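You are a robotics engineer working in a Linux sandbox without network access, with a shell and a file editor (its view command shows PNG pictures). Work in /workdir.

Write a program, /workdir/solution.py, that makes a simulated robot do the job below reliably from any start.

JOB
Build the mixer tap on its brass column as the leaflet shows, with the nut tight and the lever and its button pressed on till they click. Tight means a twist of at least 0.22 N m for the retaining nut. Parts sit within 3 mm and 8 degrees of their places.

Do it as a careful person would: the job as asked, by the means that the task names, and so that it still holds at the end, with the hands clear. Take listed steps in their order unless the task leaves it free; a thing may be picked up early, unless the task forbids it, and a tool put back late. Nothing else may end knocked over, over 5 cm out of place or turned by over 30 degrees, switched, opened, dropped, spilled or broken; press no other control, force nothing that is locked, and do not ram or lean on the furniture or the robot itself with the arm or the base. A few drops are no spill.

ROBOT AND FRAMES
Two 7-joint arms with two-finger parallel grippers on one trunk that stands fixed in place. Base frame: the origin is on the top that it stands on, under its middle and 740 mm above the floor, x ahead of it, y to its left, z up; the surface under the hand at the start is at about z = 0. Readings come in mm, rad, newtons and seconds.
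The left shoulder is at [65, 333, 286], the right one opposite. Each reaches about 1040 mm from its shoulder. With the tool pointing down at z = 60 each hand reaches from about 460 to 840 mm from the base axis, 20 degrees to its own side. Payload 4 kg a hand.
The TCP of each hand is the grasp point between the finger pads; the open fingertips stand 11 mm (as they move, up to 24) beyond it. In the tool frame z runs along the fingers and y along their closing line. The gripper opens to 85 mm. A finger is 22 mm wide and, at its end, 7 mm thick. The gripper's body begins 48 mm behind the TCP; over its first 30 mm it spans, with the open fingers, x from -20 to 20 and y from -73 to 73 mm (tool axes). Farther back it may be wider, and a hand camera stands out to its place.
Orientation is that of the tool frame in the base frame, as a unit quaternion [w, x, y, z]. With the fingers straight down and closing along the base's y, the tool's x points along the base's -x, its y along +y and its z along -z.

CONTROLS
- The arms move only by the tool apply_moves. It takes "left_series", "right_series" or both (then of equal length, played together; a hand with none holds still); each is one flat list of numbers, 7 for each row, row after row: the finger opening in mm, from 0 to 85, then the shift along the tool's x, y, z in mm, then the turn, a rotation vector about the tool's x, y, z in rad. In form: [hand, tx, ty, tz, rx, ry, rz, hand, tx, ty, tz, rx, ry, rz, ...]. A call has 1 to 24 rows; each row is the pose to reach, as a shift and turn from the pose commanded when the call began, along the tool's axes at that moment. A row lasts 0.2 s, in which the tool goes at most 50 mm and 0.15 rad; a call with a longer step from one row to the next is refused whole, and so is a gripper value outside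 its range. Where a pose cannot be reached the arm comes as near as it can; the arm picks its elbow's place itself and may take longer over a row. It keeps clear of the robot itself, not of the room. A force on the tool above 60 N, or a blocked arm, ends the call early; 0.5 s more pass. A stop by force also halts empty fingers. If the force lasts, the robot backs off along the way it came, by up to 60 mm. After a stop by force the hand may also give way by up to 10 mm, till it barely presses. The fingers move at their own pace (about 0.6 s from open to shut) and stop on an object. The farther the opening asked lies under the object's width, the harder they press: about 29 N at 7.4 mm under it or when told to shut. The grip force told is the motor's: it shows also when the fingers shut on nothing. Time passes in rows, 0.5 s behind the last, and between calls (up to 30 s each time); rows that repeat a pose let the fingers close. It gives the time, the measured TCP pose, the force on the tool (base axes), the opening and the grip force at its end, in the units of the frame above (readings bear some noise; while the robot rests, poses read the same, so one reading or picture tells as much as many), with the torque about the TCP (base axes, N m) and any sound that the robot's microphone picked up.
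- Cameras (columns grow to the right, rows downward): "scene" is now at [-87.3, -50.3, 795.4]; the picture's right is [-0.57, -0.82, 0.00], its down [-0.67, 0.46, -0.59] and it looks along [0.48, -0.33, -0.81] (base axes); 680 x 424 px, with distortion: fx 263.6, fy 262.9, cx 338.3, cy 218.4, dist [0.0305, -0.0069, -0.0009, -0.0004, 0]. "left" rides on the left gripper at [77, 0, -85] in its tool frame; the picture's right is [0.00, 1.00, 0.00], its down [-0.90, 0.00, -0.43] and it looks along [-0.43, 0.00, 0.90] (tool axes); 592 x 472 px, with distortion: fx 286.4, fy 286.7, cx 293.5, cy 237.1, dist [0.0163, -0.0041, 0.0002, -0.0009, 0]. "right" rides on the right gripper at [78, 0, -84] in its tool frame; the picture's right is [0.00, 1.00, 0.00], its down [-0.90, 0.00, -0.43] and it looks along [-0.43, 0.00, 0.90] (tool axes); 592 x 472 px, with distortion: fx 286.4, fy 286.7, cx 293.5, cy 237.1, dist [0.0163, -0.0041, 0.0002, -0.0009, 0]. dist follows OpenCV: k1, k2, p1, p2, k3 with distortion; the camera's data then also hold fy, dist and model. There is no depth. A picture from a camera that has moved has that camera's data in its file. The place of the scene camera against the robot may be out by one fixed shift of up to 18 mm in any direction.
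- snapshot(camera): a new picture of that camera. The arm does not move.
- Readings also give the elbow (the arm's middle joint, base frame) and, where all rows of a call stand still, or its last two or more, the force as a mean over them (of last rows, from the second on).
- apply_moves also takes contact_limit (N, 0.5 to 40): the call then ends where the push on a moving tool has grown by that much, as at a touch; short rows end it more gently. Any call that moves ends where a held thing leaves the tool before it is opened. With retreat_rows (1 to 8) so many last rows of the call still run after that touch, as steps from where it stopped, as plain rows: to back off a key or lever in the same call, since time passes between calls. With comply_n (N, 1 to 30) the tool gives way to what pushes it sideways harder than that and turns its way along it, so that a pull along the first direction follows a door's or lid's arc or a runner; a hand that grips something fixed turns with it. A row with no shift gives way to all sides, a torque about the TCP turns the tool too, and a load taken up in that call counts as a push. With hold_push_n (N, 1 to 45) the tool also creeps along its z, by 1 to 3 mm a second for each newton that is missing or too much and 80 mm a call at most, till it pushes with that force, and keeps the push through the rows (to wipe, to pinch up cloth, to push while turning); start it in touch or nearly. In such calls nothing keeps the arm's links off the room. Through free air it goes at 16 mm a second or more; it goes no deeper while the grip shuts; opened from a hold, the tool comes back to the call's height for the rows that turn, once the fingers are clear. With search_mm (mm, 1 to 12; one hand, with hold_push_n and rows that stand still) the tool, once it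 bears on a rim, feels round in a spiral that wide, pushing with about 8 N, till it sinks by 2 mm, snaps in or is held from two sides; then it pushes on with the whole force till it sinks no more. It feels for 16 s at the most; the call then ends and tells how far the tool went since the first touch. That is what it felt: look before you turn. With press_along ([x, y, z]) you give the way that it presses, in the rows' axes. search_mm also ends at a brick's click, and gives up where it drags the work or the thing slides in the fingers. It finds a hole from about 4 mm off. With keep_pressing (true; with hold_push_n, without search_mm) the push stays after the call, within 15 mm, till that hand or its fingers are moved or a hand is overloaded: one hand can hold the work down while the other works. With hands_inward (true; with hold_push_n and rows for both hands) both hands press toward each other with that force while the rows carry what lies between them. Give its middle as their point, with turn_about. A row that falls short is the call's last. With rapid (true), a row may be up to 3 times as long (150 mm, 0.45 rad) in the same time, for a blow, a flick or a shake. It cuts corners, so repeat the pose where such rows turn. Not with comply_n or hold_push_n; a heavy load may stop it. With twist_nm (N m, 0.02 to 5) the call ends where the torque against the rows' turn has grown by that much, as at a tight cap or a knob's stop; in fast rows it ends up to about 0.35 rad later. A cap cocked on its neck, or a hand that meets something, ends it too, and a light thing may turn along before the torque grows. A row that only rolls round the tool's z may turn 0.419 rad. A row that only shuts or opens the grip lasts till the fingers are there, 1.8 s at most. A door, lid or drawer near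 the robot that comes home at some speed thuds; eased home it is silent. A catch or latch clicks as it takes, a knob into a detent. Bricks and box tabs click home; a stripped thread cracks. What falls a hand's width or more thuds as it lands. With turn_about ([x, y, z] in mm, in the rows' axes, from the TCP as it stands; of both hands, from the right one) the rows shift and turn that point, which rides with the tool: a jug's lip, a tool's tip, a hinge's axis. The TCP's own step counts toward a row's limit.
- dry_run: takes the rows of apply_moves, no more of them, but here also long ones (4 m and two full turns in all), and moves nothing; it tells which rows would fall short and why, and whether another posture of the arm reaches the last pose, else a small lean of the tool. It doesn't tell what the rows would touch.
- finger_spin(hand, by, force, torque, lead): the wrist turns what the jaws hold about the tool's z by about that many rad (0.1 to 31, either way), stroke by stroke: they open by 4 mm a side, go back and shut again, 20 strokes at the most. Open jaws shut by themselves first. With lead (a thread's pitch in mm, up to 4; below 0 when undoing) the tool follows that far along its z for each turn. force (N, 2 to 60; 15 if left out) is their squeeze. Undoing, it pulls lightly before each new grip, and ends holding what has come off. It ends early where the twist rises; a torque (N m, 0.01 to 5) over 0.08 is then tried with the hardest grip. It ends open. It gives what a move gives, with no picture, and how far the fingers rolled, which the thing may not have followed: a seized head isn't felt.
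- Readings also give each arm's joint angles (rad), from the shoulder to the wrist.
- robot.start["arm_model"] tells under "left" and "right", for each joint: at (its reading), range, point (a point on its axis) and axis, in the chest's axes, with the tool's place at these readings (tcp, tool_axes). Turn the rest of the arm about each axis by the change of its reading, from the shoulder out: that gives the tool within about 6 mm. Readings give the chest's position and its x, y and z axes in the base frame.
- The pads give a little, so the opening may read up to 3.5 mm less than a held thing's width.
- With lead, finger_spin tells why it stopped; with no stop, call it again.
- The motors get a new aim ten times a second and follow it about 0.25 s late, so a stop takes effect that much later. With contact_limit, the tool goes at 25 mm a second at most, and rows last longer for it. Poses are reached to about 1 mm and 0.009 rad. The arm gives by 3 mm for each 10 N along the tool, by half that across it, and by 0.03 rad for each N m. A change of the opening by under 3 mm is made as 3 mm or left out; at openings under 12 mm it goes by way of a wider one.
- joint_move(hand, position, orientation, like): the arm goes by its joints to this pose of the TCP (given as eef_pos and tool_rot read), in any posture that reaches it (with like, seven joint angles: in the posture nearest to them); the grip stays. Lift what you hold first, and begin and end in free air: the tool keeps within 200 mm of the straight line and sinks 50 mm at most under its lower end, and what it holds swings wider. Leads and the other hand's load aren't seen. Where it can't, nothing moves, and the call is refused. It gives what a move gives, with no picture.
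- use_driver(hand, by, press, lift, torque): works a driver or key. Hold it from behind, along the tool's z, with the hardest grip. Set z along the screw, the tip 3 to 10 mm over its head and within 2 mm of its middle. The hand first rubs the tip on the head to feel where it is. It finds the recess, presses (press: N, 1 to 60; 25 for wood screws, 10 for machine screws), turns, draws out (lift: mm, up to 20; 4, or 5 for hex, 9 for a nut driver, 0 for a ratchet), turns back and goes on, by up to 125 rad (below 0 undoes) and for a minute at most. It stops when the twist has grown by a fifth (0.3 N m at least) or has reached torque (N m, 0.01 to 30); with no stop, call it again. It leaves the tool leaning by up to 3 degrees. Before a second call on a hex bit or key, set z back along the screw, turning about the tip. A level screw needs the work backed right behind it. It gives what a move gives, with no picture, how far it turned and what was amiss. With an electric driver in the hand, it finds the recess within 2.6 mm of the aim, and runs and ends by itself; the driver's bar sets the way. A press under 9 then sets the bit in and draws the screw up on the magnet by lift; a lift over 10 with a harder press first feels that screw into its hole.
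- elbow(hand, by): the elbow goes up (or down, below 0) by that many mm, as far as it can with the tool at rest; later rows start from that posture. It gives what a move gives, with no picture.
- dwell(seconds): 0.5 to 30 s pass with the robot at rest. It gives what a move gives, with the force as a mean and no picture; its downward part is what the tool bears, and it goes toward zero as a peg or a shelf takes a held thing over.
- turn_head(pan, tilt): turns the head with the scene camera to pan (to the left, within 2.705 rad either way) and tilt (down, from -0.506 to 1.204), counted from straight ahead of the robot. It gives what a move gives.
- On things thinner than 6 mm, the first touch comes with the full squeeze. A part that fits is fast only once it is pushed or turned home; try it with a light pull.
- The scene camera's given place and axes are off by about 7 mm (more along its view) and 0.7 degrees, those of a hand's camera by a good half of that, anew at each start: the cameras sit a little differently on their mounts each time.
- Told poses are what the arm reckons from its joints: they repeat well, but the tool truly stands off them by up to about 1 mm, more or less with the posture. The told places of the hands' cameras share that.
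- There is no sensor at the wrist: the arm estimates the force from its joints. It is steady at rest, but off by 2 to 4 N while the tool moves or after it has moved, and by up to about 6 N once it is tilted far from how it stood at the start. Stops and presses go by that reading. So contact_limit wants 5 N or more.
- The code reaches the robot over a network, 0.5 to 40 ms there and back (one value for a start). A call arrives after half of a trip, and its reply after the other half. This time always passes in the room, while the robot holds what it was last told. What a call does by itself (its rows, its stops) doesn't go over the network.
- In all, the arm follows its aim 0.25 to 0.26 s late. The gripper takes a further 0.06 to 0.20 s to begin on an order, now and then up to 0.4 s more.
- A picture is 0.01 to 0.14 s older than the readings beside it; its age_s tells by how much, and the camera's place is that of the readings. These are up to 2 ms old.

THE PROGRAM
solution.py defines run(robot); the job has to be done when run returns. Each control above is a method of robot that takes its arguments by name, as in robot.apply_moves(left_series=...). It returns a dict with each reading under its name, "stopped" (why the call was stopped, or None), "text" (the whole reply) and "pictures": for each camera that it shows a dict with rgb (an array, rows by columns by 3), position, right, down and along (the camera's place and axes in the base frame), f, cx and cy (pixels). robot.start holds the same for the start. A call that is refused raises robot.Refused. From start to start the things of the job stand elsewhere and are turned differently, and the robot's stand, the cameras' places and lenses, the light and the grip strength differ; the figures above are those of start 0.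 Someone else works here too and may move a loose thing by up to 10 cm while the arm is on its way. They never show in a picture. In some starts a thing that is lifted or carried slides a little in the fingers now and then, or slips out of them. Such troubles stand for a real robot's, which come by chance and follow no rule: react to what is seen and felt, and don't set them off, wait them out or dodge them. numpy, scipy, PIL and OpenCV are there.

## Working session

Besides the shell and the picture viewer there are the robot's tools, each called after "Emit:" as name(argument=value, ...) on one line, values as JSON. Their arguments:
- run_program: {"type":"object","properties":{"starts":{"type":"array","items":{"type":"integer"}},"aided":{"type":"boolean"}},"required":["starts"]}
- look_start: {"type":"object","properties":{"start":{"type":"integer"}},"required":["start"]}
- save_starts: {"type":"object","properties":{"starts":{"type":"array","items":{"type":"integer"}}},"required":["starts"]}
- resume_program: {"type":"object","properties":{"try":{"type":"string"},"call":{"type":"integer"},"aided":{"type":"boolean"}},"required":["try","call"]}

Start 0 reads:
t: 0.0
left_eef_pos: [369.6, -71.9, 384.4]
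left_tool_rot: [0.0, -0.001, 1.0, 0.0]
left_contact_force: [0.0, 0.0, 0.0]
left_torque: [0.0, 0.0, 0.0]
left_width: 85.2
left_grip_force: 0.1
left_joint angles: [1.056, 0.483, 0.279, 0.986, -0.129, 1.689, 2.318]
left_elbow: [162.0, 161.0, 658.0]
right_eef_pos: [410.4, -630.4, 297.5]
right_tool_rot: [0.0, -0.001, 1.0, 0.0]
right_contact_force: [0.0, 0.0, 0.0]
right_torque: [0.0, 0.0, 0.0]
right_width: 85.2
right_grip_force: 0.0
right_joint angles: [-0.581, 0.377, 0.195, 1.422, -0.073, 1.349, -2.363]
right_elbow: [187.9, -419.9, 676.8]
chest position: [-0.1, 0.1, 285.8]
chest axes: [[1.0, 0.0004, 0.0], [-0.0004, 1.0, 0.0], [0.0, 0.0, 1.0]]
head pan, tilt: [-0.606, 0.944]
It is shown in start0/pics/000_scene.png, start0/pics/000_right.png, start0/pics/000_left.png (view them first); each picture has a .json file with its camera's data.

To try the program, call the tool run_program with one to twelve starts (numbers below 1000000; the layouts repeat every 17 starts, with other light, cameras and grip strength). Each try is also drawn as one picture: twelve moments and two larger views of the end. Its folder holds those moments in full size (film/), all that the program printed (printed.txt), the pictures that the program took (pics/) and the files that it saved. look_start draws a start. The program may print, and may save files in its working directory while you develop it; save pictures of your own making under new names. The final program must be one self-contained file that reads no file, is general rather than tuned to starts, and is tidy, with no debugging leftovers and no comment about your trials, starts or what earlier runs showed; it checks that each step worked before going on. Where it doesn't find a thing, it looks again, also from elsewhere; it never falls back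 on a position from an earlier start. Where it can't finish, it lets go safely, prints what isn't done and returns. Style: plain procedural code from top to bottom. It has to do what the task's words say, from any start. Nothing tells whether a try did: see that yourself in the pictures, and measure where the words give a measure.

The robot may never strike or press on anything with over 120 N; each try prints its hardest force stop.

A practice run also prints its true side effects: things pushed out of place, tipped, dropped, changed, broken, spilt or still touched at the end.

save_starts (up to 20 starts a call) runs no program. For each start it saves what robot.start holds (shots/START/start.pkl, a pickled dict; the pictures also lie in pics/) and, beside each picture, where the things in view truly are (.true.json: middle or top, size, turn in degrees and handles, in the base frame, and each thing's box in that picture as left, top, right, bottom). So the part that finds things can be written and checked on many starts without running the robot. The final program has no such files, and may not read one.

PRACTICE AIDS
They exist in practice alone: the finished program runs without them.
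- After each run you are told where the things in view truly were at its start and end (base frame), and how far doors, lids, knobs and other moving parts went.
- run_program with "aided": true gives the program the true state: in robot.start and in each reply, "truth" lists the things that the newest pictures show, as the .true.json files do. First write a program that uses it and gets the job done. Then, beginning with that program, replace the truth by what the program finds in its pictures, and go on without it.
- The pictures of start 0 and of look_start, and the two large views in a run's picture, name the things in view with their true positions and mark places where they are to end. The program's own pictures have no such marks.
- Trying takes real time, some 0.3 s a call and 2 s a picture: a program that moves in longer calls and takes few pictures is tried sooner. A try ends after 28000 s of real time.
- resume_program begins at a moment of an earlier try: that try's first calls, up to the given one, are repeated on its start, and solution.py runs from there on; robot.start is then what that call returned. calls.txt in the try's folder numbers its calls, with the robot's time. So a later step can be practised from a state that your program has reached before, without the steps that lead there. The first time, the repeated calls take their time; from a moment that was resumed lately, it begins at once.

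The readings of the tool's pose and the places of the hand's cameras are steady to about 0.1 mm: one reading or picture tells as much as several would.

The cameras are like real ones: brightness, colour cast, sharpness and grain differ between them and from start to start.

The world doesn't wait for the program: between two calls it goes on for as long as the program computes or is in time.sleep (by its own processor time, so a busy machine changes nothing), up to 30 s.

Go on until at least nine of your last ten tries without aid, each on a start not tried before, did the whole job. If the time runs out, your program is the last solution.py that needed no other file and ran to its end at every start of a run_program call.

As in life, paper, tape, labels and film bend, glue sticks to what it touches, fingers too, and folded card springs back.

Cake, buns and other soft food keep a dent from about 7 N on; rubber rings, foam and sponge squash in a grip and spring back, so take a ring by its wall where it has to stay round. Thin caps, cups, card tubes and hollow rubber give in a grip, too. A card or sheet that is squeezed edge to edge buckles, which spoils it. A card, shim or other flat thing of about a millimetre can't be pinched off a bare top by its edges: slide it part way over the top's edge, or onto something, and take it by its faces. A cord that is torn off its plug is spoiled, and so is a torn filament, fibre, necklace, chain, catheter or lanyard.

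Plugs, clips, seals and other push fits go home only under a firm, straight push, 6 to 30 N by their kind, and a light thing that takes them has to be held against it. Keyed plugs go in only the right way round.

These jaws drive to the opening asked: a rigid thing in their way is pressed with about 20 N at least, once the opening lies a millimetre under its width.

```bash
cd /workdir; ls -laR . | head -50; cat start0/pics/*.json; nproc; free -g
```

```text
.:
total 16
drwxr-xr-x  4 agent agent 4096 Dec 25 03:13 .
drwxr-xr-x 22 root  root  4096 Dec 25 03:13 ..
drwxr-xr-x  2 agent agent 4096 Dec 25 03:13 pics
drwxr-xr-x  3 agent agent 4096 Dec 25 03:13 start0

./pics:
total 8
drwxr-xr-x 2 agent agent 4096 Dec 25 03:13 .
drwxr-xr-x 4 agent agent 4096 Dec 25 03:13 ..

./start0:
total 12
drwxr-xr-x 3 agent agent 4096 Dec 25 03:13 .
drwxr-xr-x 4 agent agent 4096 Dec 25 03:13 ..
drwxr-xr-x 2 agent agent 4096 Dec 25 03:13 pics

./start0/pics:
total 1124
drwxr-xr-x 2 agent agent   4096 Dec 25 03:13 .
drwxr-xr-x 3 agent agent   4096 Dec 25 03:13 ..
-rw-r--r-- 1 agent agent    271 Jan  1  1970 000_left.json
-rw-r--r-- 1 agent agent 430887 Jan  1  1970 000_left.png
-rw-r--r-- 1 agent agent    271 Jan  1  1970 000_right.json
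-rw-r--r-- 1 agent agent 326443 Jan  1  1970 000_right.png
-rw-r--r-- 1 agent agent    275 Jan  1  1970 000_scene.json
-rw-r--r-- 1 agent agent 368470 Jan  1  1970 000_scene.png
{"position": [291.8, -71.8, 469.4], "right": [-0.0015, 1.0, 0.0001], "down": [0.9025, 0.0014, 0.4307], "along": [0.4307, 0.0007, -0.9025], "f": 286.4, "cx": 293.5, "cy": 237.1, "fy": 286.7, "dist": [0.0163, -0.0041, 0.0002, -0.0009, 0], "model": "radial", "age_s": 0.044}{"position": [332.6, -631.8, 380.9], "right": [-0.002, 1.0, 0.0001], "down": [0.9026, 0.0019, 0.4306], "along": [0.4306, 0.0009, -0.9026], "f": 286.4, "cx": 293.5, "cy": 237.1, "fy": 286.7, "dist": [0.0163, -0.0041, 0.0002, -0.0009, 0], "model": "radial", "age_s": 0.045}{"position": [-87.3, -50.3, 795.4], "right": [-0.5683, -0.8228, 0.0], "down": [-0.6662, 0.4602, -0.5868], "along": [0.4828, -0.3335, -0.8097], "f": 263.6, "cx": 338.3, "cy": 218.4, "fy": 262.9, "dist": [0.0305, -0.0069, -0.0009, -0.0004, 0], "model": "radial", "age_s": 0.03}2
               total        used        free      shared  buff/cache   available
Mem:               3           0           3           0           0           3
Swap:              0           0           0
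```

View /workdir/start0/pics/000_scene.png

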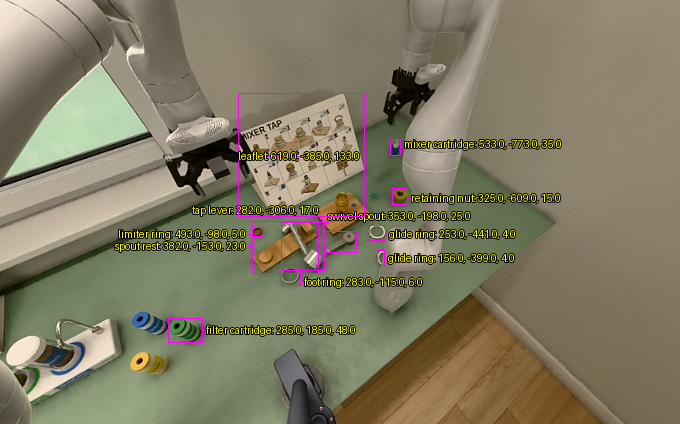

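View /workdir/start0/pics/000_right.png

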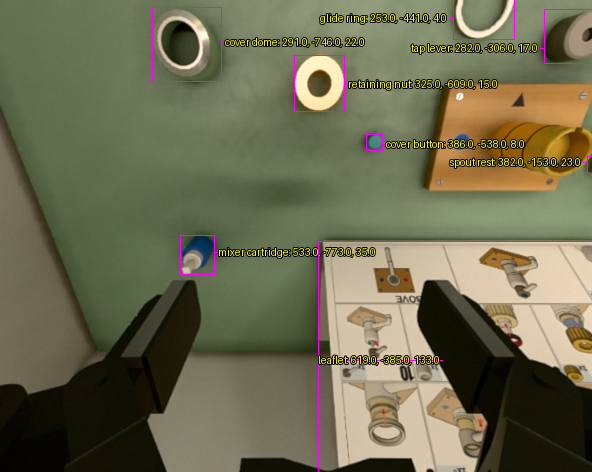

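View /workdir/start0/pics/000_left.png

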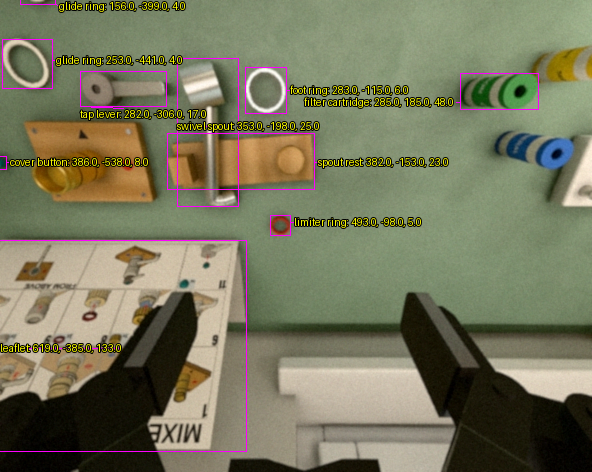

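Emit:
save_starts(starts=[0,1,2,3,4,5,6,7,8,9,10,11,12,13,14,15,16])

```text
shots/0: start.pkl, pics/000_scene.true.json, pics/000_right.true.json, pics/000_left.true.json
shots/1: start.pkl, pics/000_scene.true.json, pics/000_right.true.json, pics/000_left.true.json
shots/2: start.pkl, pics/000_scene.true.json, pics/000_right.true.json, pics/000_left.true.json
shots/3: start.pkl, pics/000_scene.true.json, pics/000_right.true.json, pics/000_left.true.json
shots/4: start.pkl, pics/000_scene.true.json, pics/000_right.true.json, pics/000_left.true.json
shots/5: start.pkl, pics/000_scene.true.json, pics/000_right.true.json, pics/000_left.true.json
shots/6: start.pkl, pics/000_scene.true.json, pics/000_right.true.json, pics/000_left.true.json
shots/7: start.pkl, pics/000_scene.true.json, pics/000_right.true.json, pics/000_left.true.json
shots/8: start.pkl, pics/000_scene.true.json, pics/000_right.true.json, pics/000_left.true.json
shots/9: start.pkl, pics/000_scene.true.json, pics/000_right.true.json, pics/000_left.true.json
shots/10: start.pkl, pics/000_scene.true.json, pics/000_right.true.json, pics/000_left.true.json
shots/11: start.pkl, pics/000_scene.true.json, pics/000_right.true.json, pics/000_left.true.json
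shots/12: start.pkl, pics/000_scene.true.json, pics/000_right.true.json, pics/000_left.true.json
shots/13: start.pkl, pics/000_scene.true.json, pics/000_right.true.json, pics/000_left.true.json
shots/14: start.pkl, pics/000_scene.true.json, pics/000_right.true.json, pics/000_left.true.json
shots/15: start.pkl, pics/000_scene.true.json, pics/000_right.true.json, pics/000_left.true.json
shots/16: start.pkl, pics/000_scene.true.json, pics/000_right.true.json, pics/000_left.true.json
```

```bash
cd /workdir; ls shots/0 shots/0/pics; cat shots/0/pics/*.true.json; python3 -c "
import pickle
d=pickle.load(open('shots/0/start.pkl','rb'))
for k,v in d.items():
    if k=='pictures':
        for c,p in v.items(): print(c,{a:(b if a!='rgb' else b.shape) for a,b in p.items()})
    else: print(k,repr(v))
"; python3 -V; pip list 2>/dev/null
```

```text
shots/0:
pics
start.pkl

shots/0/pics:
000_left.json
000_left.png
000_left.true.json
000_right.json
000_right.png
000_right.true.json
000_scene.json
000_scene.png
000_scene.true.json
{"time_s": 0.0, "things": [{"name": "foot ring", "centre": [283.0, -115.0, 6.0], "size": [57.0, 57.0, 12.0], "yaw": 139.0, "tilt": 0, "foot_top_z": [0.0, 12.0], "box": [245, 67, 286, 113]}, {"name": "glide ring", "centre": [156.0, -399.0, 4.0], "size": [56.0, 56.0, 8.0], "yaw": -130.0, "tilt": 0, "foot_top_z": [0.0, 8.0], "box": [20, -6, 55, 4]}, {"name": "swivel spout", "centre": [353.0, -198.0, 25.0], "size": [53.0, 199.0, 79.0], "yaw": 74.0, "tilt": 77, "foot_top_z": [-23.0, 73.0], "box": [177, 58, 238, 206]}, {"name": "glide ring", "centre": [253.0, -441.0, 4.0], "size": [56.0, 56.0, 8.0], "yaw": -71.0, "tilt": 0, "foot_top_z": [0.0, 8.0], "box": [2, 39, 52, 88]}, {"name": "mixer cartridge", "centre": [533.0, -773.0, 35.0], "size": [35.0, 39.0, 70.0],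 "yaw": 7.0, "tilt": 0, "foot_top_z": [0.0, 70.0]}, {"name": "limiter ring", "centre": [493.0, -98.0, 5.0], "size": [33.0, 33.0, 9.0], "yaw": 160.0, "tilt": 0, "foot_top_z": [0.0, 9.0], "box": [270, 215, 290, 235]}, {"name": "cover dome", "centre": [291.0, -746.0, 22.0], "size": [58.0, 58.0, 43.0], "yaw": -31.0, "tilt": 0, "foot_top_z": [0.0, 43.0]}, {"name": "retaining nut", "centre": [325.0, -609.0, 15.0], "size": [51.0, 51.0, 30.0], "yaw": 25.0, "tilt": 0, "foot_top_z": [0.0, 30.0]}, {"name": "tap lever", "centre": [282.0, -306.0, 17.0], "size": [42.0, 116.0, 34.0], "yaw": -179.0, "tilt": 0, "foot_top_z": [0.0, 34.0], "box": [80, 71, 166, 106]}, {"name": "cover button", "centre": [386.0, -538.0, 8.0], "size": [18.0, 18.0, 15.0], "yaw": 96.0, "tilt": 0, "foot_top_z": [0.0, 15.0], "box": [-8, 156, 6, 169]}, {"name": "spout rest", "centre": [382.0, -153.0, 23.0], "size": [70.0, 215.0, 46.0], "yaw": 4.0, "tilt": 0, "foot_top_z": [0.0, 46.0], "box": [167, 133, 314, 189]}, {"name": "leaflet", "centre": [619.0, -385.0, 133.0], "size": [420.0, 193.0, 265.0], "yaw": -90.0, "tilt": 0, "foot_top_z": [0.0, 265.0], "box": [-9, 240, 246, 451]}, {"name": "filter cartridge", "centre": [285.0, 185.0, 48.0], "size": [36.0, 36.0, 95.0], "yaw": 25.0, "tilt": 0, "foot_top_z": [0.0, 95.0], "box": [460, 73, 538, 109]}]}{"time_s": 0.0, "things": [{"name": "foot ring", "centre": [283.0, -115.0, 6.0], "size": [57.0, 57.0, 12.0], "yaw": 139.0, "tilt": 0, "foot_top_z": [0.0, 12.0]}, {"name": "glide ring", "centre": [156.0, -399.0, 4.0], "size": [56.0, 56.0, 8.0], "yaw": -130.0, "tilt": 0, "foot_top_z": [0.0, 8.0]}, {"name": "swivel spout", "centre": [353.0, -198.0, 25.0], "size": [53.0, 199.0, 79.0], "yaw": 74.0, "tilt": 77, "foot_top_z": [-23.0, 73.0]}, {"name": "glide ring", "centre": [253.0,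 -441.0, 4.0], "size": [56.0, 56.0, 8.0], "yaw": -71.0, "tilt": 0, "foot_top_z": [0.0, 8.0], "box": [453, -5, 514, 39]}, {"name": "mixer cartridge", "centre": [533.0, -773.0, 35.0], "size": [35.0, 39.0, 70.0], "yaw": 7.0, "tilt": 0, "foot_top_z": [0.0, 70.0], "box": [180, 235, 214, 274]}, {"name": "limiter ring", "centre": [493.0, -98.0, 5.0], "size": [33.0, 33.0, 9.0], "yaw": 160.0, "tilt": 0, "foot_top_z": [0.0, 9.0]}, {"name": "cover dome", "centre": [291.0, -746.0, 22.0], "size": [58.0, 58.0, 43.0], "yaw": -31.0, "tilt": 0, "foot_top_z": [0.0, 43.0], "box": [152, 7, 221, 81]}, {"name": "retaining nut", "centre": [325.0, -609.0, 15.0], "size": [51.0, 51.0, 30.0], "yaw": 25.0, "tilt": 0, "foot_top_z": [0.0, 30.0], "box": [294, 55, 344, 111]}, {"name": "tap lever", "centre": [282.0, -306.0, 17.0], "size": [42.0, 116.0, 34.0], "yaw": -179.0, "tilt": 0, "foot_top_z": [0.0, 34.0], "box": [544, 9, 594, 63]}, {"name": "cover button", "centre": [386.0, -538.0, 8.0], "size": [18.0, 18.0, 15.0], "yaw": 96.0, "tilt": 0, "foot_top_z": [0.0, 15.0], "box": [366, 134, 382, 150]}, {"name": "spout rest", "centre": [382.0, -153.0, 23.0], "size": [70.0, 215.0, 46.0], "yaw": 4.0, "tilt": 0, "foot_top_z": [0.0, 46.0], "box": [587, 156, 593, 173]}, {"name": "leaflet", "centre": [619.0, -385.0, 133.0], "size": [420.0, 193.0, 265.0], "yaw": -90.0, "tilt": 0, "foot_top_z": [0.0, 265.0], "box": [318, 241, 594, 479]}, {"name": "filter cartridge", "centre": [285.0, 185.0, 48.0], "size": [36.0, 36.0, 95.0], "yaw": 25.0, "tilt": 0, "foot_top_z": [0.0, 95.0]}]}{"time_s": 0.0, "things": [{"name": "foot ring", "centre": [283.0, -115.0, 6.0], "size": [57.0, 57.0, 12.0], "yaw": 139.0, "tilt": 0, "foot_top_z": [0.0, 12.0], "box": [281, 267, 300, 285]}, {"name": "glide ring", "centre": [156.0, -399.0, 4.0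], "size": [56.0, 56.0, 8.0], "yaw": -130.0, "tilt": 0, "foot_top_z": [0.0, 8.0], "box": [377, 250, 384, 265]}, {"name": "swivel spout", "centre": [353.0, -198.0, 25.0], "size": [53.0, 199.0, 79.0], "yaw": 74.0, "tilt": 77, "foot_top_z": [-23.0, 73.0], "box": [281, 222, 324, 270]}, {"name": "glide ring", "centre": [253.0, -441.0, 4.0], "size": [56.0, 56.0, 8.0], "yaw": -71.0, "tilt": 0, "foot_top_z": [0.0, 8.0], "box": [369, 225, 385, 240]}, {"name": "mixer cartridge", "centre": [533.0, -773.0, 35.0], "size": [35.0, 39.0, 70.0], "yaw": 7.0, "tilt": 0, "foot_top_z": [0.0, 70.0], "box": [390, 139, 400, 155]}, {"name": "limiter ring", "centre": [493.0, -98.0, 5.0], "size": [33.0, 33.0, 9.0], "yaw": 160.0, "tilt": 0, "foot_top_z": [0.0, 9.0], "box": [252, 227, 263, 236]}, {"name": "cover dome", "centre": [291.0, -746.0, 22.0], "size": [58.0, 58.0, 43.0], "yaw": -31.0, "tilt": 0, "foot_top_z": [0.0, 43.0]}, {"name": "retaining nut", "centre": [325.0, -609.0, 15.0], "size": [51.0, 51.0, 30.0], "yaw": 25.0, "tilt": 0, "foot_top_z": [0.0, 30.0], "box": [392, 188, 407, 204]}, {"name": "tap lever", "centre": [282.0, -306.0, 17.0], "size": [42.0, 116.0, 34.0], "yaw": -179.0, "tilt": 0, "foot_top_z": [0.0, 34.0], "box": [325, 231, 356, 252]}, {"name": "cover button", "centre": [386.0, -538.0, 8.0], "size": [18.0, 18.0, 15.0], "yaw": 96.0, "tilt": 0, "foot_top_z": [0.0, 15.0]}, {"name": "spout rest", "centre": [382.0, -153.0, 23.0], "size": [70.0, 215.0, 46.0], "yaw": 4.0, "tilt": 0, "foot_top_z": [0.0, 46.0], "box": [252, 221, 318, 273]}, {"name": "leaflet", "centre": [619.0, -385.0, 133.0], "size": [420.0, 193.0, 265.0], "yaw": -90.0, "tilt": 0, "foot_top_z": [0.0, 265.0], "box": [238, 93, 364, 216]}, {"name": "filter cartridge", "centre": [285.0, 185.0, 48.0], "size": [36.0, 36.0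, 95.0], "yaw": 25.0, "tilt": 0, "foot_top_z": [0.0, 95.0], "box": [168, 318, 202, 342]}]}stopped None
text 't: 0.0\nleft_eef_pos: [369.6, -71.9, 384.4]\nleft_tool_rot: [0.0, -0.001, 1.0, 0.0]\nleft_contact_force: [0.0, 0.0, 0.0]\nleft_torque: [0.0, 0.0, 0.0]\nleft_width: 85.2\nleft_grip_force: 0.1\nleft_joint angles: [1.056, 0.483, 0.279, 0.986, -0.129, 1.689, 2.318]\nleft_elbow: [162.0, 161.0, 658.0]\nright_eef_pos: [410.4, -630.4, 297.5]\nright_tool_rot: [0.0, -0.001, 1.0, 0.0]\nright_contact_force: [0.0, 0.0, 0.0]\nright_torque: [0.0, 0.0, 0.0]\nright_width: 85.2\nright_grip_force: 0.0\nright_joint angles: [-0.581, 0.377, 0.195, 1.422, -0.073, 1.349, -2.363]\nright_elbow: [187.9, -419.9, 676.8]\nchest position: [-0.1, 0.1, 285.8]\nchest axes: [[1.0, 0.0004, 0.0], [-0.0004, 1.0, 0.0], [0.0, 0.0, 1.0]]\nhead pan, tilt: [-0.606, 0.944]'
t 0.0
left_eef_pos [369.6, -71.9, 384.4]
left_tool_rot [0.0, -0.001, 1.0, 0.0]
left_contact_force [0.0, 0.0, 0.0]
left_torque [0.0, 0.0, 0.0]
left_width 85.2
left_grip_force 0.1
left_joint angles [1.056, 0.483, 0.279, 0.986, -0.129, 1.689, 2.318]
left_elbow [162.0, 161.0, 658.0]
right_eef_pos [410.4, -630.4, 297.5]
right_tool_rot [0.0, -0.001, 1.0, 0.0]
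right_contact_force [0.0, 0.0, 0.0]
right_torque [0.0, 0.0, 0.0]
right_width 85.2
right_grip_force 0.0
right_joint angles [-0.581, 0.377, 0.195, 1.422, -0.073, 1.349, -2.363]
right_elbow [187.9, -419.9, 676.8]
chest position [-0.1, 0.1, 285.8]
chest axes [[1.0, 0.0004, 0.0], [-0.0004, 1.0, 0.0], [0.0, 0.0, 1.0]]
head pan, tilt [-0.606, 0.944]
scene {'position': array([-87.3, -50.3, 795.4]), 'right': array([-0.5683, -0.8228,  0.    ]), 'down': array([-0.6662,  0.4602, -0.5868]), 'along': array([ 0.4828, -0.3335, -0.8097]), 'f': 263.6, 'cx': 338.3, 'cy': 218.4, 'fy': 262.9, 'dist': array([ 0.0305, -0.0069, -0.0009, -0.0004,  0.    ]), 'model': 'radial', 'age_s': 0.03, 'rgb': (424, 680, 3)}
right {'position': array([ 332.6, -631.8,  380.9]), 'right': array([-2.e-03,  1.e+00,  1.e-04]), 'down': array([0.9026, 0.0019, 0.4306]), 'along': array([ 4.306e-01,  9.000e-04, -9.026e-01]), 'f': 286.4, 'cx': 293.5, 'cy': 237.1, 'fy': 286.7, 'dist': array([ 0.0163, -0.0041,  0.0002, -0.0009,  0.    ]), 'model': 'radial', 'age_s': 0.045, 'rgb': (472, 592, 3)}
left {'position': array([291.8, -71.8, 469.4]), 'right': array([-1.5e-03,  1.0e+00,  1.0e-04]), 'down': array([0.9025, 0.0014, 0.4307]), 'along': array([ 4.307e-01,  7.000e-04, -9.025e-01]), 'f': 286.4, 'cx': 293.5, 'cy': 237.1, 'fy': 286.7, 'dist': array([ 0.0163, -0.0041,  0.0002, -0.0009,  0.    ]), 'model': 'radial', 'age_s': 0.044, 'rgb': (472, 592, 3)}
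arm_model {'left': {'at': [1.05592, 0.48276, 0.27925, 0.98541, -0.12933, 1.68878, 2.31832], 'range': [[-3.05433, 3.05433], [-2.19911, 2.19911], [-3.05433, 3.05433], [0.03491, 2.53073], [-3.05433, 3.05433], [-2.04204, 2.04204], [-3.05433, 3.05433]], 'point': [[60.0, 330.0, -128.3], [64.7, 332.6, 0.0], [118.3, 250.8, 186.4], [161.8, 161.4, 371.9], [298.1, 5.3, 395.6], [369.6, -71.9, 408.0], [369.4, -72.0, 240.5]], 'axis': [[0.0, 0.0, -1.0], [0.8704, 0.4924, 0.0], [0.2286, -0.4041, 0.8857], [0.7164, 0.6858, 0.128], [0.6757, -0.7278, 0.1175], [0.7328, 0.6804, -0.0001], [-0.0002, 0.0001, -1.0]], 'slides': [False, False, False, False, False, False, False], 'tcp': [369.4, -72.0, 98.5], 'tool_axes': [[-1.0, -0.0008, 0.0002], [-0.0008, 1.0, 0.0001], [-0.0002, 0.0001, -1.0]]}, 'right': {'at': [-0.58032, 0.37664, 0.19513, 1.42297, -0.07313, 1.34949, -2.3623], 'range': [[-3.05433, 3.05433], [-2.19911, 2.19911], [-3.05433, 3.05433], [0.03491, 2.53073], [-3.05433, 3.05433], [-2.04204, 2.04204], [-3.05433, 3.05433]], 'point': [[60.0, -330.0, -128.3], [57.1, -334.5, 0.0], [118.3, -382.2, 195.7], [187.3, -420.1, 390.9], [336.5, -558.2, 344.6], [410.2, -630.6, 321.3], [410.3, -630.5, 153.8]], 'axis': [[0.0, 0.0, 1.0], [0.5483, 0.8363, 0.0], [-0.3075, 0.2016, -0.9299], [0.6887, 0.7215, -0.0713], [-0.6947, 0.6849, 0.2199], [0.7021, 0.7121, -0.0001], [0.0004, -0.0002, 1.0]], 'slides': [False, False, False, False, False, False, False], 'tcp': [410.2, -630.4, 11.8], 'tool_axes': [[-1.0, -0.0009, 0.0004], [-0.0009, 1.0, 0.0003], [-0.0004, 0.0002, -1.0]]}}
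Python 3.13.15
```

```bash
cd /workdir; python3 -c "
import json,pickle
import numpy as np
for s in range(17):
    d=pickle.load(open(f'shots/{s}/start.pkl','rb'))
    print('== start',s,'L',d['left_eef_pos'],d['left_tool_rot'],'R',d['right_eef_pos'],d['right_tool_rot'],d['head pan, tilt'],d['chest position'])
    t=json.load(open(f'shots/{s}/pics/000_scene.true.json'))
    for th in t['things']:
        print('   ',th['name'],th['centre'],th['size'],th['yaw'],th['tilt'],{k:v for k,v in th.items() if k not in ('name','centre','size','yaw','tilt','box','foot_top_z')})
"; python3 -c "import cv2,scipy,numpy,PIL;print(cv2.__version__,scipy.__version__,numpy.__version__,PIL.__version__)"; python3 -c "import matplotlib"; python3 -c "import torch"; python3 -c "import sklearn"; which gcc g++ cc
```

```text
== start 0 L [369.6, -71.9, 384.4] [0.0, -0.001, 1.0, 0.0] R [410.4, -630.4, 297.5] [0.0, -0.001, 1.0, 0.0] [-0.606, 0.944] [-0.1, 0.1, 285.8]
    foot ring [283.0, -115.0, 6.0] [57.0, 57.0, 12.0] 139.0 0 {}
    glide ring [156.0, -399.0, 4.0] [56.0, 56.0, 8.0] -130.0 0 {}
    swivel spout [353.0, -198.0, 25.0] [53.0, 199.0, 79.0] 74.0 77 {}
    glide ring [253.0, -441.0, 4.0] [56.0, 56.0, 8.0] -71.0 0 {}
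    mixer cartridge [533.0, -773.0, 35.0] [35.0, 39.0, 70.0] 7.0 0 {}
    limiter ring [493.0, -98.0, 5.0] [33.0, 33.0, 9.0] 160.0 0 {}
    cover dome [291.0, -746.0, 22.0] [58.0, 58.0, 43.0] -31.0 0 {}
    retaining nut [325.0, -609.0, 15.0] [51.0, 51.0, 30.0] 25.0 0 {}
    tap lever [282.0, -306.0, 17.0] [42.0, 116.0, 34.0] -179.0 0 {}
    cover button [386.0, -538.0, 8.0] [18.0, 18.0, 15.0] 96.0 0 {}
    spout rest [382.0, -153.0, 23.0] [70.0, 215.0, 46.0] 4.0 0 {}
    leaflet [619.0, -385.0, 133.0] [420.0, 193.0, 265.0] -90.0 0 {}
    filter cartridge [285.0, 185.0, 48.0] [36.0, 36.0, 95.0] 25.0 0 {}
== start 1 L [452.8, 300.2, 368.5] [0.0, 0.0, 1.0, 0.001] R [365.0, -92.9, 388.6] [-0.001, 0.002, 1.0, -0.001] [0.302, 1.143] [0.1, 0.1, 285.8]
    foot ring [173.0, 206.0, 6.0] [57.0, 57.0, 12.0] -77.0 0 {}
    glide ring [183.0, 355.0, 4.0] [56.0, 56.0, 8.0] 84.0 0 {}
    swivel spout [163.0, 144.0, 28.0] [53.0, 199.0, 79.0] 63.0 13 {}
    glide ring [373.0, -121.0, 4.0] [56.0, 56.0, 8.0] -27.0 0 {}
    mixer cartridge [255.0, -192.0, 35.0] [35.0, 39.0, 70.0] 142.0 0 {}
    limiter ring [-25.0, 363.0, 5.0] [33.0, 33.0, 9.0] -24.0 0 {}
    cover dome [137.0, 20.0, 22.0] [58.0, 58.0, 43.0] -13.0 0 {}
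    retaining nut [258.0, 2.0, 15.0] [51.0, 51.0, 30.0] 153.0 0 {}
    tap lever [215.0, -97.0, 17.0] [42.0, 116.0, 34.0] -110.0 0 {}
    cover button [393.0, 4.0, 8.0] [18.0, 18.0, 15.0] 38.0 0 {}
    leaflet [562.0, 103.0, 133.0] [420.0, 193.0, 265.0] -92.0 0 {}
    spout rest [345.0, 387.0, 23.0] [70.0, 215.0, 46.0] 0.0 0 {}
== start 2 L [454.6, -71.3, 394.0] [0.001, -0.001, 1.0, 0.0] R [387.8, -492.6, 376.0] [0.0, -0.001, 1.0, 0.0] [-0.225, 1.082] [-0.1, -0.1, 285.9]
    foot ring [175.0, -144.0, 6.0] [57.0, 57.0, 12.0] 112.0 0 {}
    glide ring [150.0, 23.0, 4.0] [56.0, 56.0, 8.0] -18.0 0 {}
    swivel spout [308.0, 195.0, 28.0] [53.0, 199.0, 79.0] 128.0 13 {}
    mixer cartridge [263.0, -313.0, 35.0] [35.0, 39.0, 70.0] -83.0 0 {}
    limiter ring [472.0, 109.0, 5.0] [33.0, 33.0, 9.0] 159.0 0 {}
    cover dome [429.0, -305.0, 22.0] [58.0, 58.0, 43.0] -177.0 0 {}
    retaining nut [342.0, -320.0, 15.0] [51.0, 51.0, 30.0] 29.0 0 {}
    tap lever [450.0, -425.0, 17.0] [42.0, 116.0, 34.0] -47.0 0 {}
    cover button [248.0, -480.0, 8.0] [18.0, 18.0, 15.0] -28.0 0 {}
    leaflet [624.0, -113.0, 133.0] [420.0, 193.0, 265.0] -90.0 0 {}
== start 3 L [458.6, -34.6, 394.0] [0.0, -0.001, 1.0, 0.0] R [62.7, -677.4, 317.1] [0.0, 0.0, 1.0, 0.0] [-0.904, 0.941] [-0.1, -0.0, 285.9]
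    foot ring [265.0, -87.0, 6.0] [57.0, 57.0, 12.0] 16.0 0 {}
    glide ring [157.0, -336.0, 4.0] [56.0, 56.0, 8.0] -108.0 0 {}
    swivel spout [426.0, -245.0, 32.0] [53.0, 199.0, 79.0] -160.0 9 {}
    glide ring [226.0, -769.0, 4.0] [56.0, 56.0, 8.0] -4.0 0 {}
    mixer cartridge [321.0, -630.0, 35.0] [35.0, 39.0, 70.0] -37.0 0 {}
    limiter ring [262.0, -179.0, 5.0] [33.0, 33.0, 9.0] 146.0 0 {}
    cover dome [213.0, -473.0, 22.0] [58.0, 58.0, 43.0] -154.0 0 {}
    retaining nut [110.0, -738.0, 15.0] [51.0, 51.0, 30.0] -173.0 0 {}
    tap lever [427.0, -729.0, 17.0] [42.0, 116.0, 34.0] 42.0 0 {}
    cover button [174.0, -548.0, 8.0] [18.0, 18.0, 15.0] -16.0 0 {}
    filter cartridge [285.0, 85.0, 48.0] [36.0, 36.0, 95.0] 25.0 0 {}
    filter cartridge [355.0, 155.0, 48.0] [36.0, 36.0, 95.0] 50.0 0 {}
    spout rest [410.0, -219.0, 23.0] [70.0, 215.0, 46.0] -15.0 0 {}
== start 4 L [362.6, 100.1, 372.9] [0.0, 0.0, 1.0, 0.0] R [460.5, -288.4, 301.6] [0.0, -0.001, 1.0, 0.0] [-0.002, 1.082] [0.0, 0.2, 286.0]
    foot ring [225.0, -218.0, 6.0] [57.0, 57.0, 12.0] 0.0 0 {}
    glide ring [203.0, 57.0, 4.0] [56.0, 56.0, 8.0] 95.0 0 {}
    swivel spout [331.0, 266.0, 36.0] [53.0, 199.0, 79.0] -109.0 18 {}
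    glide ring [506.0, -309.0, 4.0] [56.0, 56.0, 8.0] -163.0 0 {}
    mixer cartridge [205.0, -80.0, 35.0] [35.0, 39.0, 70.0] 62.0 0 {}
    limiter ring [163.0, 129.0, 5.0] [33.0, 33.0, 9.0] -20.0 0 {}
    cover dome [312.0, -168.0, 22.0] [58.0, 58.0, 43.0] 91.0 0 {}
    retaining nut [269.0, -332.0, 15.0] [51.0, 51.0, 30.0] 142.0 0 {}
    tap lever [447.0, -195.0, 17.0] [42.0, 116.0, 34.0] 2.0 0 {}
    cover button [373.0, -264.0, 8.0] [18.0, 18.0, 15.0] -27.0 0 {}
    leaflet [611.0, -11.0, 133.0] [420.0, 193.0, 265.0] -87.0 0 {}
    spout rest [400.0, 225.0, 23.0] [70.0, 215.0, 46.0] -4.0 0 {}
== start 5 L [455.2, -64.5, 376.2] [0.0, -0.001, 1.0, -0.001] R [208.0, -781.8, 287.8] [0.0, 0.0, 1.0, 0.0] [-0.466, 1.047] [0.1, -0.1, 285.8]
    foot ring [218.0, -336.0, 6.0] [57.0, 57.0, 12.0] 83.0 0 {}
    glide ring [371.0, -286.0, 4.0] [56.0, 56.0, 8.0] -101.0 0 {}
    swivel spout [410.0, 0.0, 28.0] [53.0, 199.0, 79.0] 65.0 13 {}
    glide ring [278.0, -631.0, 4.0] [56.0, 56.0, 8.0] -133.0 0 {}
    mixer cartridge [371.0, -653.0, 35.0] [35.0, 39.0, 70.0] 37.0 0 {}
    limiter ring [142.0, -203.0, 5.0] [33.0, 33.0, 9.0] -24.0 0 {}
    cover dome [268.0, -444.0, 22.0] [58.0, 58.0, 43.0] -18.0 0 {}
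    retaining nut [327.0, -795.0, 15.0] [51.0, 51.0, 30.0] -130.0 0 {}
    tap lever [262.0, -543.0, 17.0] [42.0, 116.0, 34.0] -100.0 0 {}
    cover button [421.0, -548.0, 8.0] [18.0, 18.0, 15.0] -85.0 0 {}
    spout rest [425.0, -119.0, 23.0] [70.0, 215.0, 46.0] -6.0 0 {}
    filter cartridge [285.0, 135.0, 48.0] [36.0, 36.0, 95.0] 25.0 0 {}
    filter cartridge [355.0, 205.0, 48.0] [36.0, 36.0, 95.0] 50.0 0 {}
== start 6 L [482.0, 444.2, 345.4] [0.0, -0.001, 1.0, 0.0] R [459.3, 21.9, 361.3] [0.001, 0.0, 1.0, 0.001] [0.604, 1.201] [-0.1, 0.0, 285.9]
    foot ring [298.0, 232.0, 6.0] [57.0, 57.0, 12.0] -6.0 0 {}
    glide ring [23.0, 167.0, 4.0] [56.0, 56.0, 8.0] 68.0 0 {}
    swivel spout [218.0, 446.0, 29.0] [53.0, 199.0, 79.0] 125.0 17 {}
    glide ring [439.0, -122.0, 4.0] [56.0, 56.0, 8.0] 8.0 0 {}
    mixer cartridge [261.0, 150.0, 35.0] [35.0, 39.0, 70.0] 81.0 0 {}
    cover dome [108.0, -34.0, 22.0] [58.0, 58.0, 43.0] -108.0 0 {}
    retaining nut [341.0, -205.0, 15.0] [51.0, 51.0, 30.0] 106.0 0 {}
    tap lever [168.0, -236.0, 17.0] [42.0, 116.0, 34.0] -100.0 0 {}
    cover button [313.0, -60.0, 8.0] [18.0, 18.0, 15.0] -159.0 0 {}
    leaflet [578.0, 173.0, 133.0] [420.0, 193.0, 265.0] -87.0 0 {}
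    spout rest [395.0, 337.0, 23.0] [70.0, 215.0, 46.0] 0.0 0 {}
    filter cartridge [285.0, 635.0, 48.0] [36.0, 36.0, 95.0] 25.0 0 {}
    filter cartridge [355.0, 705.0, 48.0] [36.0, 36.0, 95.0] 50.0 0 {}
== start 7 L [491.8, 369.9, 309.8] [0.001, 0.0, 1.0, 0.0] R [447.3, -109.0, 326.2] [0.001, 0.0, 1.0, -0.001] [0.037, 1.091] [-0.1, 0.1, 285.7]
    foot ring [228.0, 183.0, 6.0] [57.0, 57.0, 12.0] -109.0 0 {}
    glide ring [206.0, 65.0, 4.0] [56.0, 56.0, 8.0] 84.0 0 {}
    swivel spout [240.0, 280.0, 28.0] [53.0, 199.0, 79.0] 86.0 13 {}
    glide ring [229.0, -123.0, 4.0] [56.0, 56.0, 8.0] -126.0 0 {}
    mixer cartridge [129.0, 56.0, 35.0] [35.0, 39.0, 70.0] -99.0 0 {}
    limiter ring [237.0, 404.0, 5.0] [33.0, 33.0, 9.0] -110.0 0 {}
    cover dome [355.0, -82.0, 22.0] [58.0, 58.0, 43.0] -103.0 0 {}
    retaining nut [301.0, -366.0, 15.0] [51.0, 51.0, 30.0] 119.0 0 {}
    tap lever [437.0, -124.0, 17.0] [42.0, 116.0, 34.0] -171.0 0 {}
    cover button [60.0, -176.0, 8.0] [18.0, 18.0, 15.0] -67.0 0 {}
    leaflet [559.0, 177.0, 133.0] [420.0, 193.0, 265.0] -86.0 0 {}
    spout rest [395.0, 337.0, 23.0] [70.0, 215.0, 46.0] 0.0 0 {}
    filter cartridge [355.0, 705.0, 48.0] [36.0, 36.0, 95.0] 50.0 0 {}
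== start 8 L [459.4, -16.0, 393.9] [0.0, 0.0, 1.0, 0.0] R [209.3, -781.4, 294.6] [0.0, 0.0, 1.0, 0.001] [-0.747, 0.916] [-0.1, 0.0, 285.8]
    foot ring [233.0, -24.0, 6.0] [57.0, 57.0, 12.0] 83.0 0 {}
    glide ring [222.0, -267.0, 4.0] [56.0, 56.0, 8.0] 75.0 0 {}
    swivel spout [471.0, -147.0, 36.0] [53.0, 199.0, 79.0] 104.0 18 {}
    glide ring [277.0, -747.0, 4.0] [56.0, 56.0, 8.0] -131.0 0 {}
    mixer cartridge [406.0, -698.0, 35.0] [35.0, 39.0, 70.0] 65.0 0 {}
    limiter ring [226.0, -105.0, 5.0] [33.0, 33.0, 9.0] 65.0 0 {}
    cover dome [379.0, -618.0, 22.0] [58.0, 58.0, 43.0] -73.0 0 {}
    retaining nut [261.0, -591.0, 15.0] [51.0, 51.0, 30.0] -61.0 0 {}
    tap lever [223.0, -428.0, 17.0] [42.0, 116.0, 34.0] -2.0 0 {}
    cover button [161.0, -711.0, 8.0] [18.0, 18.0, 15.0] 74.0 0 {}
    spout rest [421.0, -139.0, 23.0] [70.0, 215.0, 46.0] 14.0 0 {}
    filter cartridge [285.0, 135.0, 48.0] [36.0, 36.0, 95.0] 25.0 0 {}
    filter cartridge [355.0, 205.0, 48.0] [36.0, 36.0, 95.0] 50.0 0 {}
== start 9 L [543.7, -3.2, 318.6] [0.0, 0.0, 1.0, 0.0] R [167.5, -662.3, 385.8] [0.002, 0.001, 1.0, -0.001] [-0.599, 0.866] [-0.3, -0.1, 285.8]
    foot ring [211.0, -261.0, 6.0] [57.0, 57.0, 12.0] -144.0 0 {}
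    glide ring [222.0, -537.0, 4.0] [56.0, 56.0, 8.0] 21.0 0 {}
    swivel spout [447.0, -168.0, 28.0] [53.0, 199.0, 79.0] -149.0 13 {}
    glide ring [375.0, -824.0, 4.0] [56.0, 56.0, 8.0] -58.0 0 {}
    mixer cartridge [134.0, -834.0, 35.0] [35.0, 39.0, 70.0] -145.0 0 {}
    limiter ring [466.0, -405.0, 5.0] [33.0, 33.0, 9.0] 113.0 0 {}
    cover dome [378.0, -938.0, 22.0] [58.0, 58.0, 43.0] 25.0 0 {}
    retaining nut [180.0, -740.0, 15.0] [51.0, 51.0, 30.0] -9.0 0 {}
    tap lever [426.0, -744.0, 17.0] [42.0, 116.0, 34.0] -94.0 0 {}
    cover button [479.0, -636.0, 8.0] [18.0, 18.0, 15.0] -105.0 0 {}
    filter cartridge [355.0, 105.0, 48.0] [36.0, 36.0, 95.0] 50.0 0 {}
    filter cartridge [285.0, 35.0, 48.0] [36.0, 36.0, 95.0] 25.0 0 {}
    filter housing [395.0, 297.0, 93.0] [58.0, 58.0, 118.0] -90.0 0 {}
    stained cartridge [395.0, 297.0, 82.0] [36.0, 36.0, 95.0] -10.0 0 {}
    filter cartridge [255.0, 125.0, 48.0] [36.0, 36.0, 95.0] 0.0 0 {}
    spout rest [385.0, -239.0, 23.0] [70.0, 215.0, 46.0] 4.0 0 {}
== start 10 L [453.3, -74.1, 385.3] [0.0, 0.0, 1.0, 0.0] R [170.1, -662.6, 374.6] [0.0, 0.0, 1.0, 0.0] [-0.602, 1.031] [0.1, 0.0, 285.7]
    foot ring [210.0, -388.0, 6.0] [57.0, 57.0, 12.0] -130.0 0 {}
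    glide ring [157.0, -184.0, 4.0] [56.0, 56.0, 8.0] -52.0 0 {}
    swivel spout [400.0, -158.0, 28.0] [53.0, 199.0, 79.0] 88.0 13 {}
    glide ring [158.0, -485.0, 4.0] [56.0, 56.0, 8.0] 27.0 0 {}
    mixer cartridge [472.0, -503.0, 35.0] [35.0, 39.0, 70.0] 106.0 0 {}
    limiter ring [196.0, -100.0, 5.0] [33.0, 33.0, 9.0] 160.0 0 {}
    cover dome [336.0, -617.0, 22.0] [58.0, 58.0, 43.0] 172.0 0 {}
    retaining nut [193.0, -729.0, 15.0] [51.0, 51.0, 30.0] 97.0 0 {}
    tap lever [162.0, -565.0, 17.0] [42.0, 116.0, 34.0] -88.0 0 {}
    cover button [346.0, -548.0, 8.0] [18.0, 18.0, 15.0] 175.0 0 {}
    spout rest [411.0, -152.0, 23.0] [70.0, 215.0, 46.0] -8.0 0 {}
== start 11 L [462.0, 286.1, 310.9] [0.0, -0.001, 1.0, 0.0] R [446.0, -111.0, 300.7] [0.0, 0.0, 1.0, 0.0] [0.281, 1.108] [-0.0, -0.0, 285.8]
    foot ring [40.0, 201.0, 6.0] [57.0, 57.0, 12.0] 50.0 0 {}
    glide ring [223.0, 342.0, 4.0] [56.0, 56.0, 8.0] -113.0 0 {}
    swivel spout [256.0, 472.0, 28.0] [53.0, 199.0, 79.0] 119.0 13 {}
    glide ring [106.0, 5.0, 4.0] [56.0, 56.0, 8.0] 67.0 0 {}
    mixer cartridge [284.0, 222.0, 35.0] [35.0, 39.0, 70.0] 72.0 0 {}
    cover dome [298.0, -397.0, 22.0] [58.0, 58.0, 43.0] -87.0 0 {}
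    retaining nut [275.0, 13.0, 15.0] [51.0, 51.0, 30.0] 58.0 0 {}
    tap lever [401.0, -132.0, 17.0] [42.0, 116.0, 34.0] 151.0 0 {}
    cover button [309.0, -195.0, 8.0] [18.0, 18.0, 15.0] 25.0 0 {}
    leaflet [599.0, 145.0, 133.0] [420.0, 193.0, 265.0] -86.0 0 {}
    spout rest [395.0, 337.0, 23.0] [70.0, 215.0, 46.0] 0.0 0 {}
== start 12 L [457.6, 42.3, 372.3] [0.001, 0.001, 1.0, 0.0] R [394.4, -237.0, 376.6] [0.001, 0.0, 1.0, -0.002] [0.052, 1.154] [0.0, 0.2, 285.8]
    foot ring [256.0, 257.0, 6.0] [57.0, 57.0, 12.0] -141.0 0 {}
    glide ring [215.0, 409.0, 4.0] [56.0, 56.0, 8.0] 38.0 0 {}
    swivel spout [237.0, 32.0, 28.0] [53.0, 199.0, 79.0] -51.0 13 {}
    glide ring [176.0, -172.0, 4.0] [56.0, 56.0, 8.0] 1.0 0 {}
    mixer cartridge [422.0, -273.0, 35.0] [35.0, 39.0, 70.0] -109.0 0 {}
    limiter ring [146.0, 199.0, 5.0] [33.0, 33.0, 9.0] 63.0 0 {}
    cover dome [378.0, -183.0, 22.0] [58.0, 58.0, 43.0] 155.0 0 {}
    retaining nut [309.0, -475.0, 15.0] [51.0, 51.0, 30.0] -6.0 0 {}
    tap lever [315.0, -301.0, 17.0] [42.0, 116.0, 34.0] 29.0 0 {}
    cover button [142.0, -256.0, 8.0] [18.0, 18.0, 15.0] -163.0 0 {}
    leaflet [608.0, -65.0, 133.0] [420.0, 193.0, 265.0] -88.0 0 {}
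    spout rest [395.0, 237.0, 23.0] [70.0, 215.0, 46.0] 0.0 0 {}
== start 13 L [460.2, -8.5, 394.5] [0.001, -0.001, 1.0, -0.001] R [446.7, -604.8, 287.8] [0.0, 0.0, 1.0, 0.001] [-0.733, 1.1] [0.1, -0.1, 285.9]
    foot ring [239.0, -397.0, 6.0] [57.0, 57.0, 12.0] -170.0 0 {}
    glide ring [280.0, 29.0, 4.0] [56.0, 56.0, 8.0] 129.0 0 {}
    swivel spout [235.0, -156.0, 28.0] [53.0, 199.0, 79.0] -87.0 13 {}
    glide ring [265.0, -487.0, 4.0] [56.0, 56.0, 8.0] -180.0 0 {}
    mixer cartridge [309.0, -303.0, 35.0] [35.0, 39.0, 70.0] -43.0 0 {}
    limiter ring [240.0, -269.0, 5.0] [33.0, 33.0, 9.0] 11.0 0 {}
    cover dome [449.0, -644.0, 22.0] [58.0, 58.0, 43.0] 122.0 0 {}
    tap lever [481.0, -417.0, 17.0] [42.0, 116.0, 34.0] -3.0 0 {}
    cover button [275.0, -584.0, 8.0] [18.0, 18.0, 15.0] 53.0 0 {}
    leaflet [628.0, -430.0, 133.0] [420.0, 193.0, 265.0] -89.0 0 {}
    filter cartridge [285.0, 135.0, 48.0] [36.0, 36.0, 95.0] 25.0 0 {}
    spout rest [395.0, -162.0, 23.0] [70.0, 215.0, 46.0] 0.0 0 {}
    filter cartridge [355.0, 205.0, 48.0] [36.0, 36.0, 95.0] 50.0 0 {}
== start 14 L [543.0, -26.0, 313.1] [0.0, 0.0, 1.0, 0.0] R [69.1, -805.4, 291.9] [0.002, 0.0, 1.0, 0.0] [-0.644, 1.038] [-0.1, -0.0, 286.0]
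    foot ring [154.0, -558.0, 6.0] [57.0, 57.0, 12.0] -124.0 0 {}
    glide ring [161.0, -251.0, 4.0] [56.0, 56.0, 8.0] 88.0 0 {}
    swivel spout [330.0, -172.0, 32.0] [53.0, 199.0, 79.0] 32.0 9 {}
    glide ring [421.0, -983.0, 4.0] [56.0, 56.0, 8.0] -86.0 0 {}
    mixer cartridge [321.0, -427.0, 35.0] [35.0, 39.0, 70.0] 99.0 0 {}
    limiter ring [236.0, -524.0, 5.0] [33.0, 33.0, 9.0] -4.0 0 {}
    cover dome [189.0, -732.0, 22.0] [58.0, 58.0, 43.0] 156.0 0 {}
    retaining nut [304.0, -776.0, 15.0] [51.0, 51.0, 30.0] 7.0 0 {}
    tap lever [445.0, -780.0, 17.0] [42.0, 116.0, 34.0] 3.0 0 {}
    cover button [300.0, -695.0, 8.0] [18.0, 18.0, 15.0] 60.0 0 {}
    filter cartridge [355.0, 105.0, 48.0] [36.0, 36.0, 95.0] 50.0 0 {}
    filter cartridge [285.0, 35.0, 48.0] [36.0, 36.0, 95.0] 25.0 0 {}
    filter housing [395.0, 297.0, 93.0] [58.0, 58.0, 118.0] -90.0 0 {}
    filter cartridge [255.0, 125.0, 48.0] [36.0, 36.0, 95.0] 0.0 0 {}
    stained cartridge [395.0, 297.0, 82.0] [36.0, 36.0, 95.0] -10.0 0 {}
    spout rest [377.0, -276.0, 23.0] [70.0, 215.0, 46.0] -27.0 0 {}
== start 15 L [452.0, -83.4, 264.0] [0.0, 0.0, 1.0, 0.0] R [209.8, -781.5, 285.6] [0.0, 0.0, 1.0, 0.0] [-0.478, 1.045] [-0.3, 0.0, 285.8]
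    foot ring [215.0, -435.0, 6.0] [57.0, 57.0, 12.0] -168.0 0 {}
    glide ring [140.0, -175.0, 4.0] [56.0, 56.0, 8.0] -19.0 0 {}
    swivel spout [358.0, 13.0, 28.0] [53.0, 199.0, 79.0] -1.0 13 {}
    glide ring [223.0, -592.0, 4.0] [56.0, 56.0, 8.0] 35.0 0 {}
    mixer cartridge [221.0, -704.0, 35.0] [35.0, 39.0, 70.0] 121.0 0 {}
    limiter ring [263.0, -221.0, 5.0] [33.0, 33.0, 9.0] -86.0 0 {}
    cover dome [419.0, -604.0, 22.0] [58.0, 58.0, 43.0] 12.0 0 {}
    retaining nut [336.0, -547.0, 15.0] [51.0, 51.0, 30.0] 160.0 0 {}
    tap lever [287.0, -334.0, 17.0] [42.0, 116.0, 34.0] 106.0 0 {}
    cover button [319.0, -801.0, 8.0] [18.0, 18.0, 15.0] 44.0 0 {}
    spout rest [417.0, -100.0, 23.0] [70.0, 215.0, 46.0] 10.0 0 {}
    filter cartridge [285.0, 185.0, 48.0] [36.0, 36.0, 95.0] 25.0 0 {}
    filter cartridge [355.0, 255.0, 48.0] [36.0, 36.0, 95.0] 50.0 0 {}
    leaflet [616.0, -430.0, 133.0] [420.0, 193.0, 265.0] -91.0 0 {}
== start 16 L [458.9, 27.9, 394.0] [0.0, -0.001, 1.0, 0.0] R [432.3, -427.3, 311.3] [0.0, 0.0, 1.0, 0.001] [0.04, 1.126] [0.1, -0.1, 285.7]
    foot ring [192.0, 22.0, 6.0] [57.0, 57.0, 12.0] -68.0 0 {}
    glide ring [283.0, 143.0, 4.0] [56.0, 56.0, 8.0] 138.0 0 {}
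    swivel spout [271.0, 356.0, 28.0] [53.0, 199.0, 79.0] 36.0 13 {}
    glide ring [209.0, -134.0, 4.0] [56.0, 56.0, 8.0] -163.0 0 {}
    mixer cartridge [184.0, -416.0, 35.0] [35.0, 39.0, 70.0] -22.0 0 {}
    limiter ring [108.0, 224.0, 5.0] [33.0, 33.0, 9.0] 101.0 0 {}
    cover dome [181.0, -254.0, 22.0] [58.0, 58.0, 43.0] 172.0 0 {}
    retaining nut [359.0, -276.0, 15.0] [51.0, 51.0, 30.0] 85.0 0 {}
    tap lever [409.0, -388.0, 17.0] [42.0, 116.0, 34.0] -128.0 0 {}
    cover button [291.0, -171.0, 8.0] [18.0, 18.0, 15.0] -61.0 0 {}
    leaflet [623.0, -39.0, 133.0] [420.0, 193.0, 265.0] -90.0 0 {}
    spout rest [395.0, 238.0, 23.0] [70.0, 215.0, 46.0] 0.0 0 {}
4.12.0 1.16.1 2.3.5 12.3.0Traceback (most recent call last):
  File "<string>", line 1, in <module>
    import matplotlib
ModuleNotFoundError: No module named 'matplotlib'
Traceback (most recent call last):
  File "<string>", line 1, in <module>
    import torch
ModuleNotFoundError: No module named 'torch'
Traceback (most recent call last):
  File "<string>", line 1, in <module>
    import sklearn
ModuleNotFoundError: No module named 'sklearn'
which: no gcc in (/usr/local/sbin:/usr/local/bin:/usr/sbin:/usr/bin:/sbin:/bin)
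which: no g++ in (/usr/local/sbin:/usr/local/bin:/usr/sbin:/usr/bin:/sbin:/bin)
which: no cc in (/usr/local/sbin:/usr/local/bin:/usr/sbin:/usr/bin:/sbin:/bin)
```

```bash
cd /workdir; mkdir -p v; python3 -c "
from PIL import Image
ims=[Image.open(f'shots/{s}/pics/000_scene.png') for s in range(17)]
for k in range(3):
    W=Image.new('RGB',(680*2,424*3))
    for i in range(6):
        if k*6+i<17: W.paste(ims[k*6+i],((i%2)*680,(i//2)*424))
    W.save(f'v/scenes{k}.png')
"
```

```text
(no output)
```

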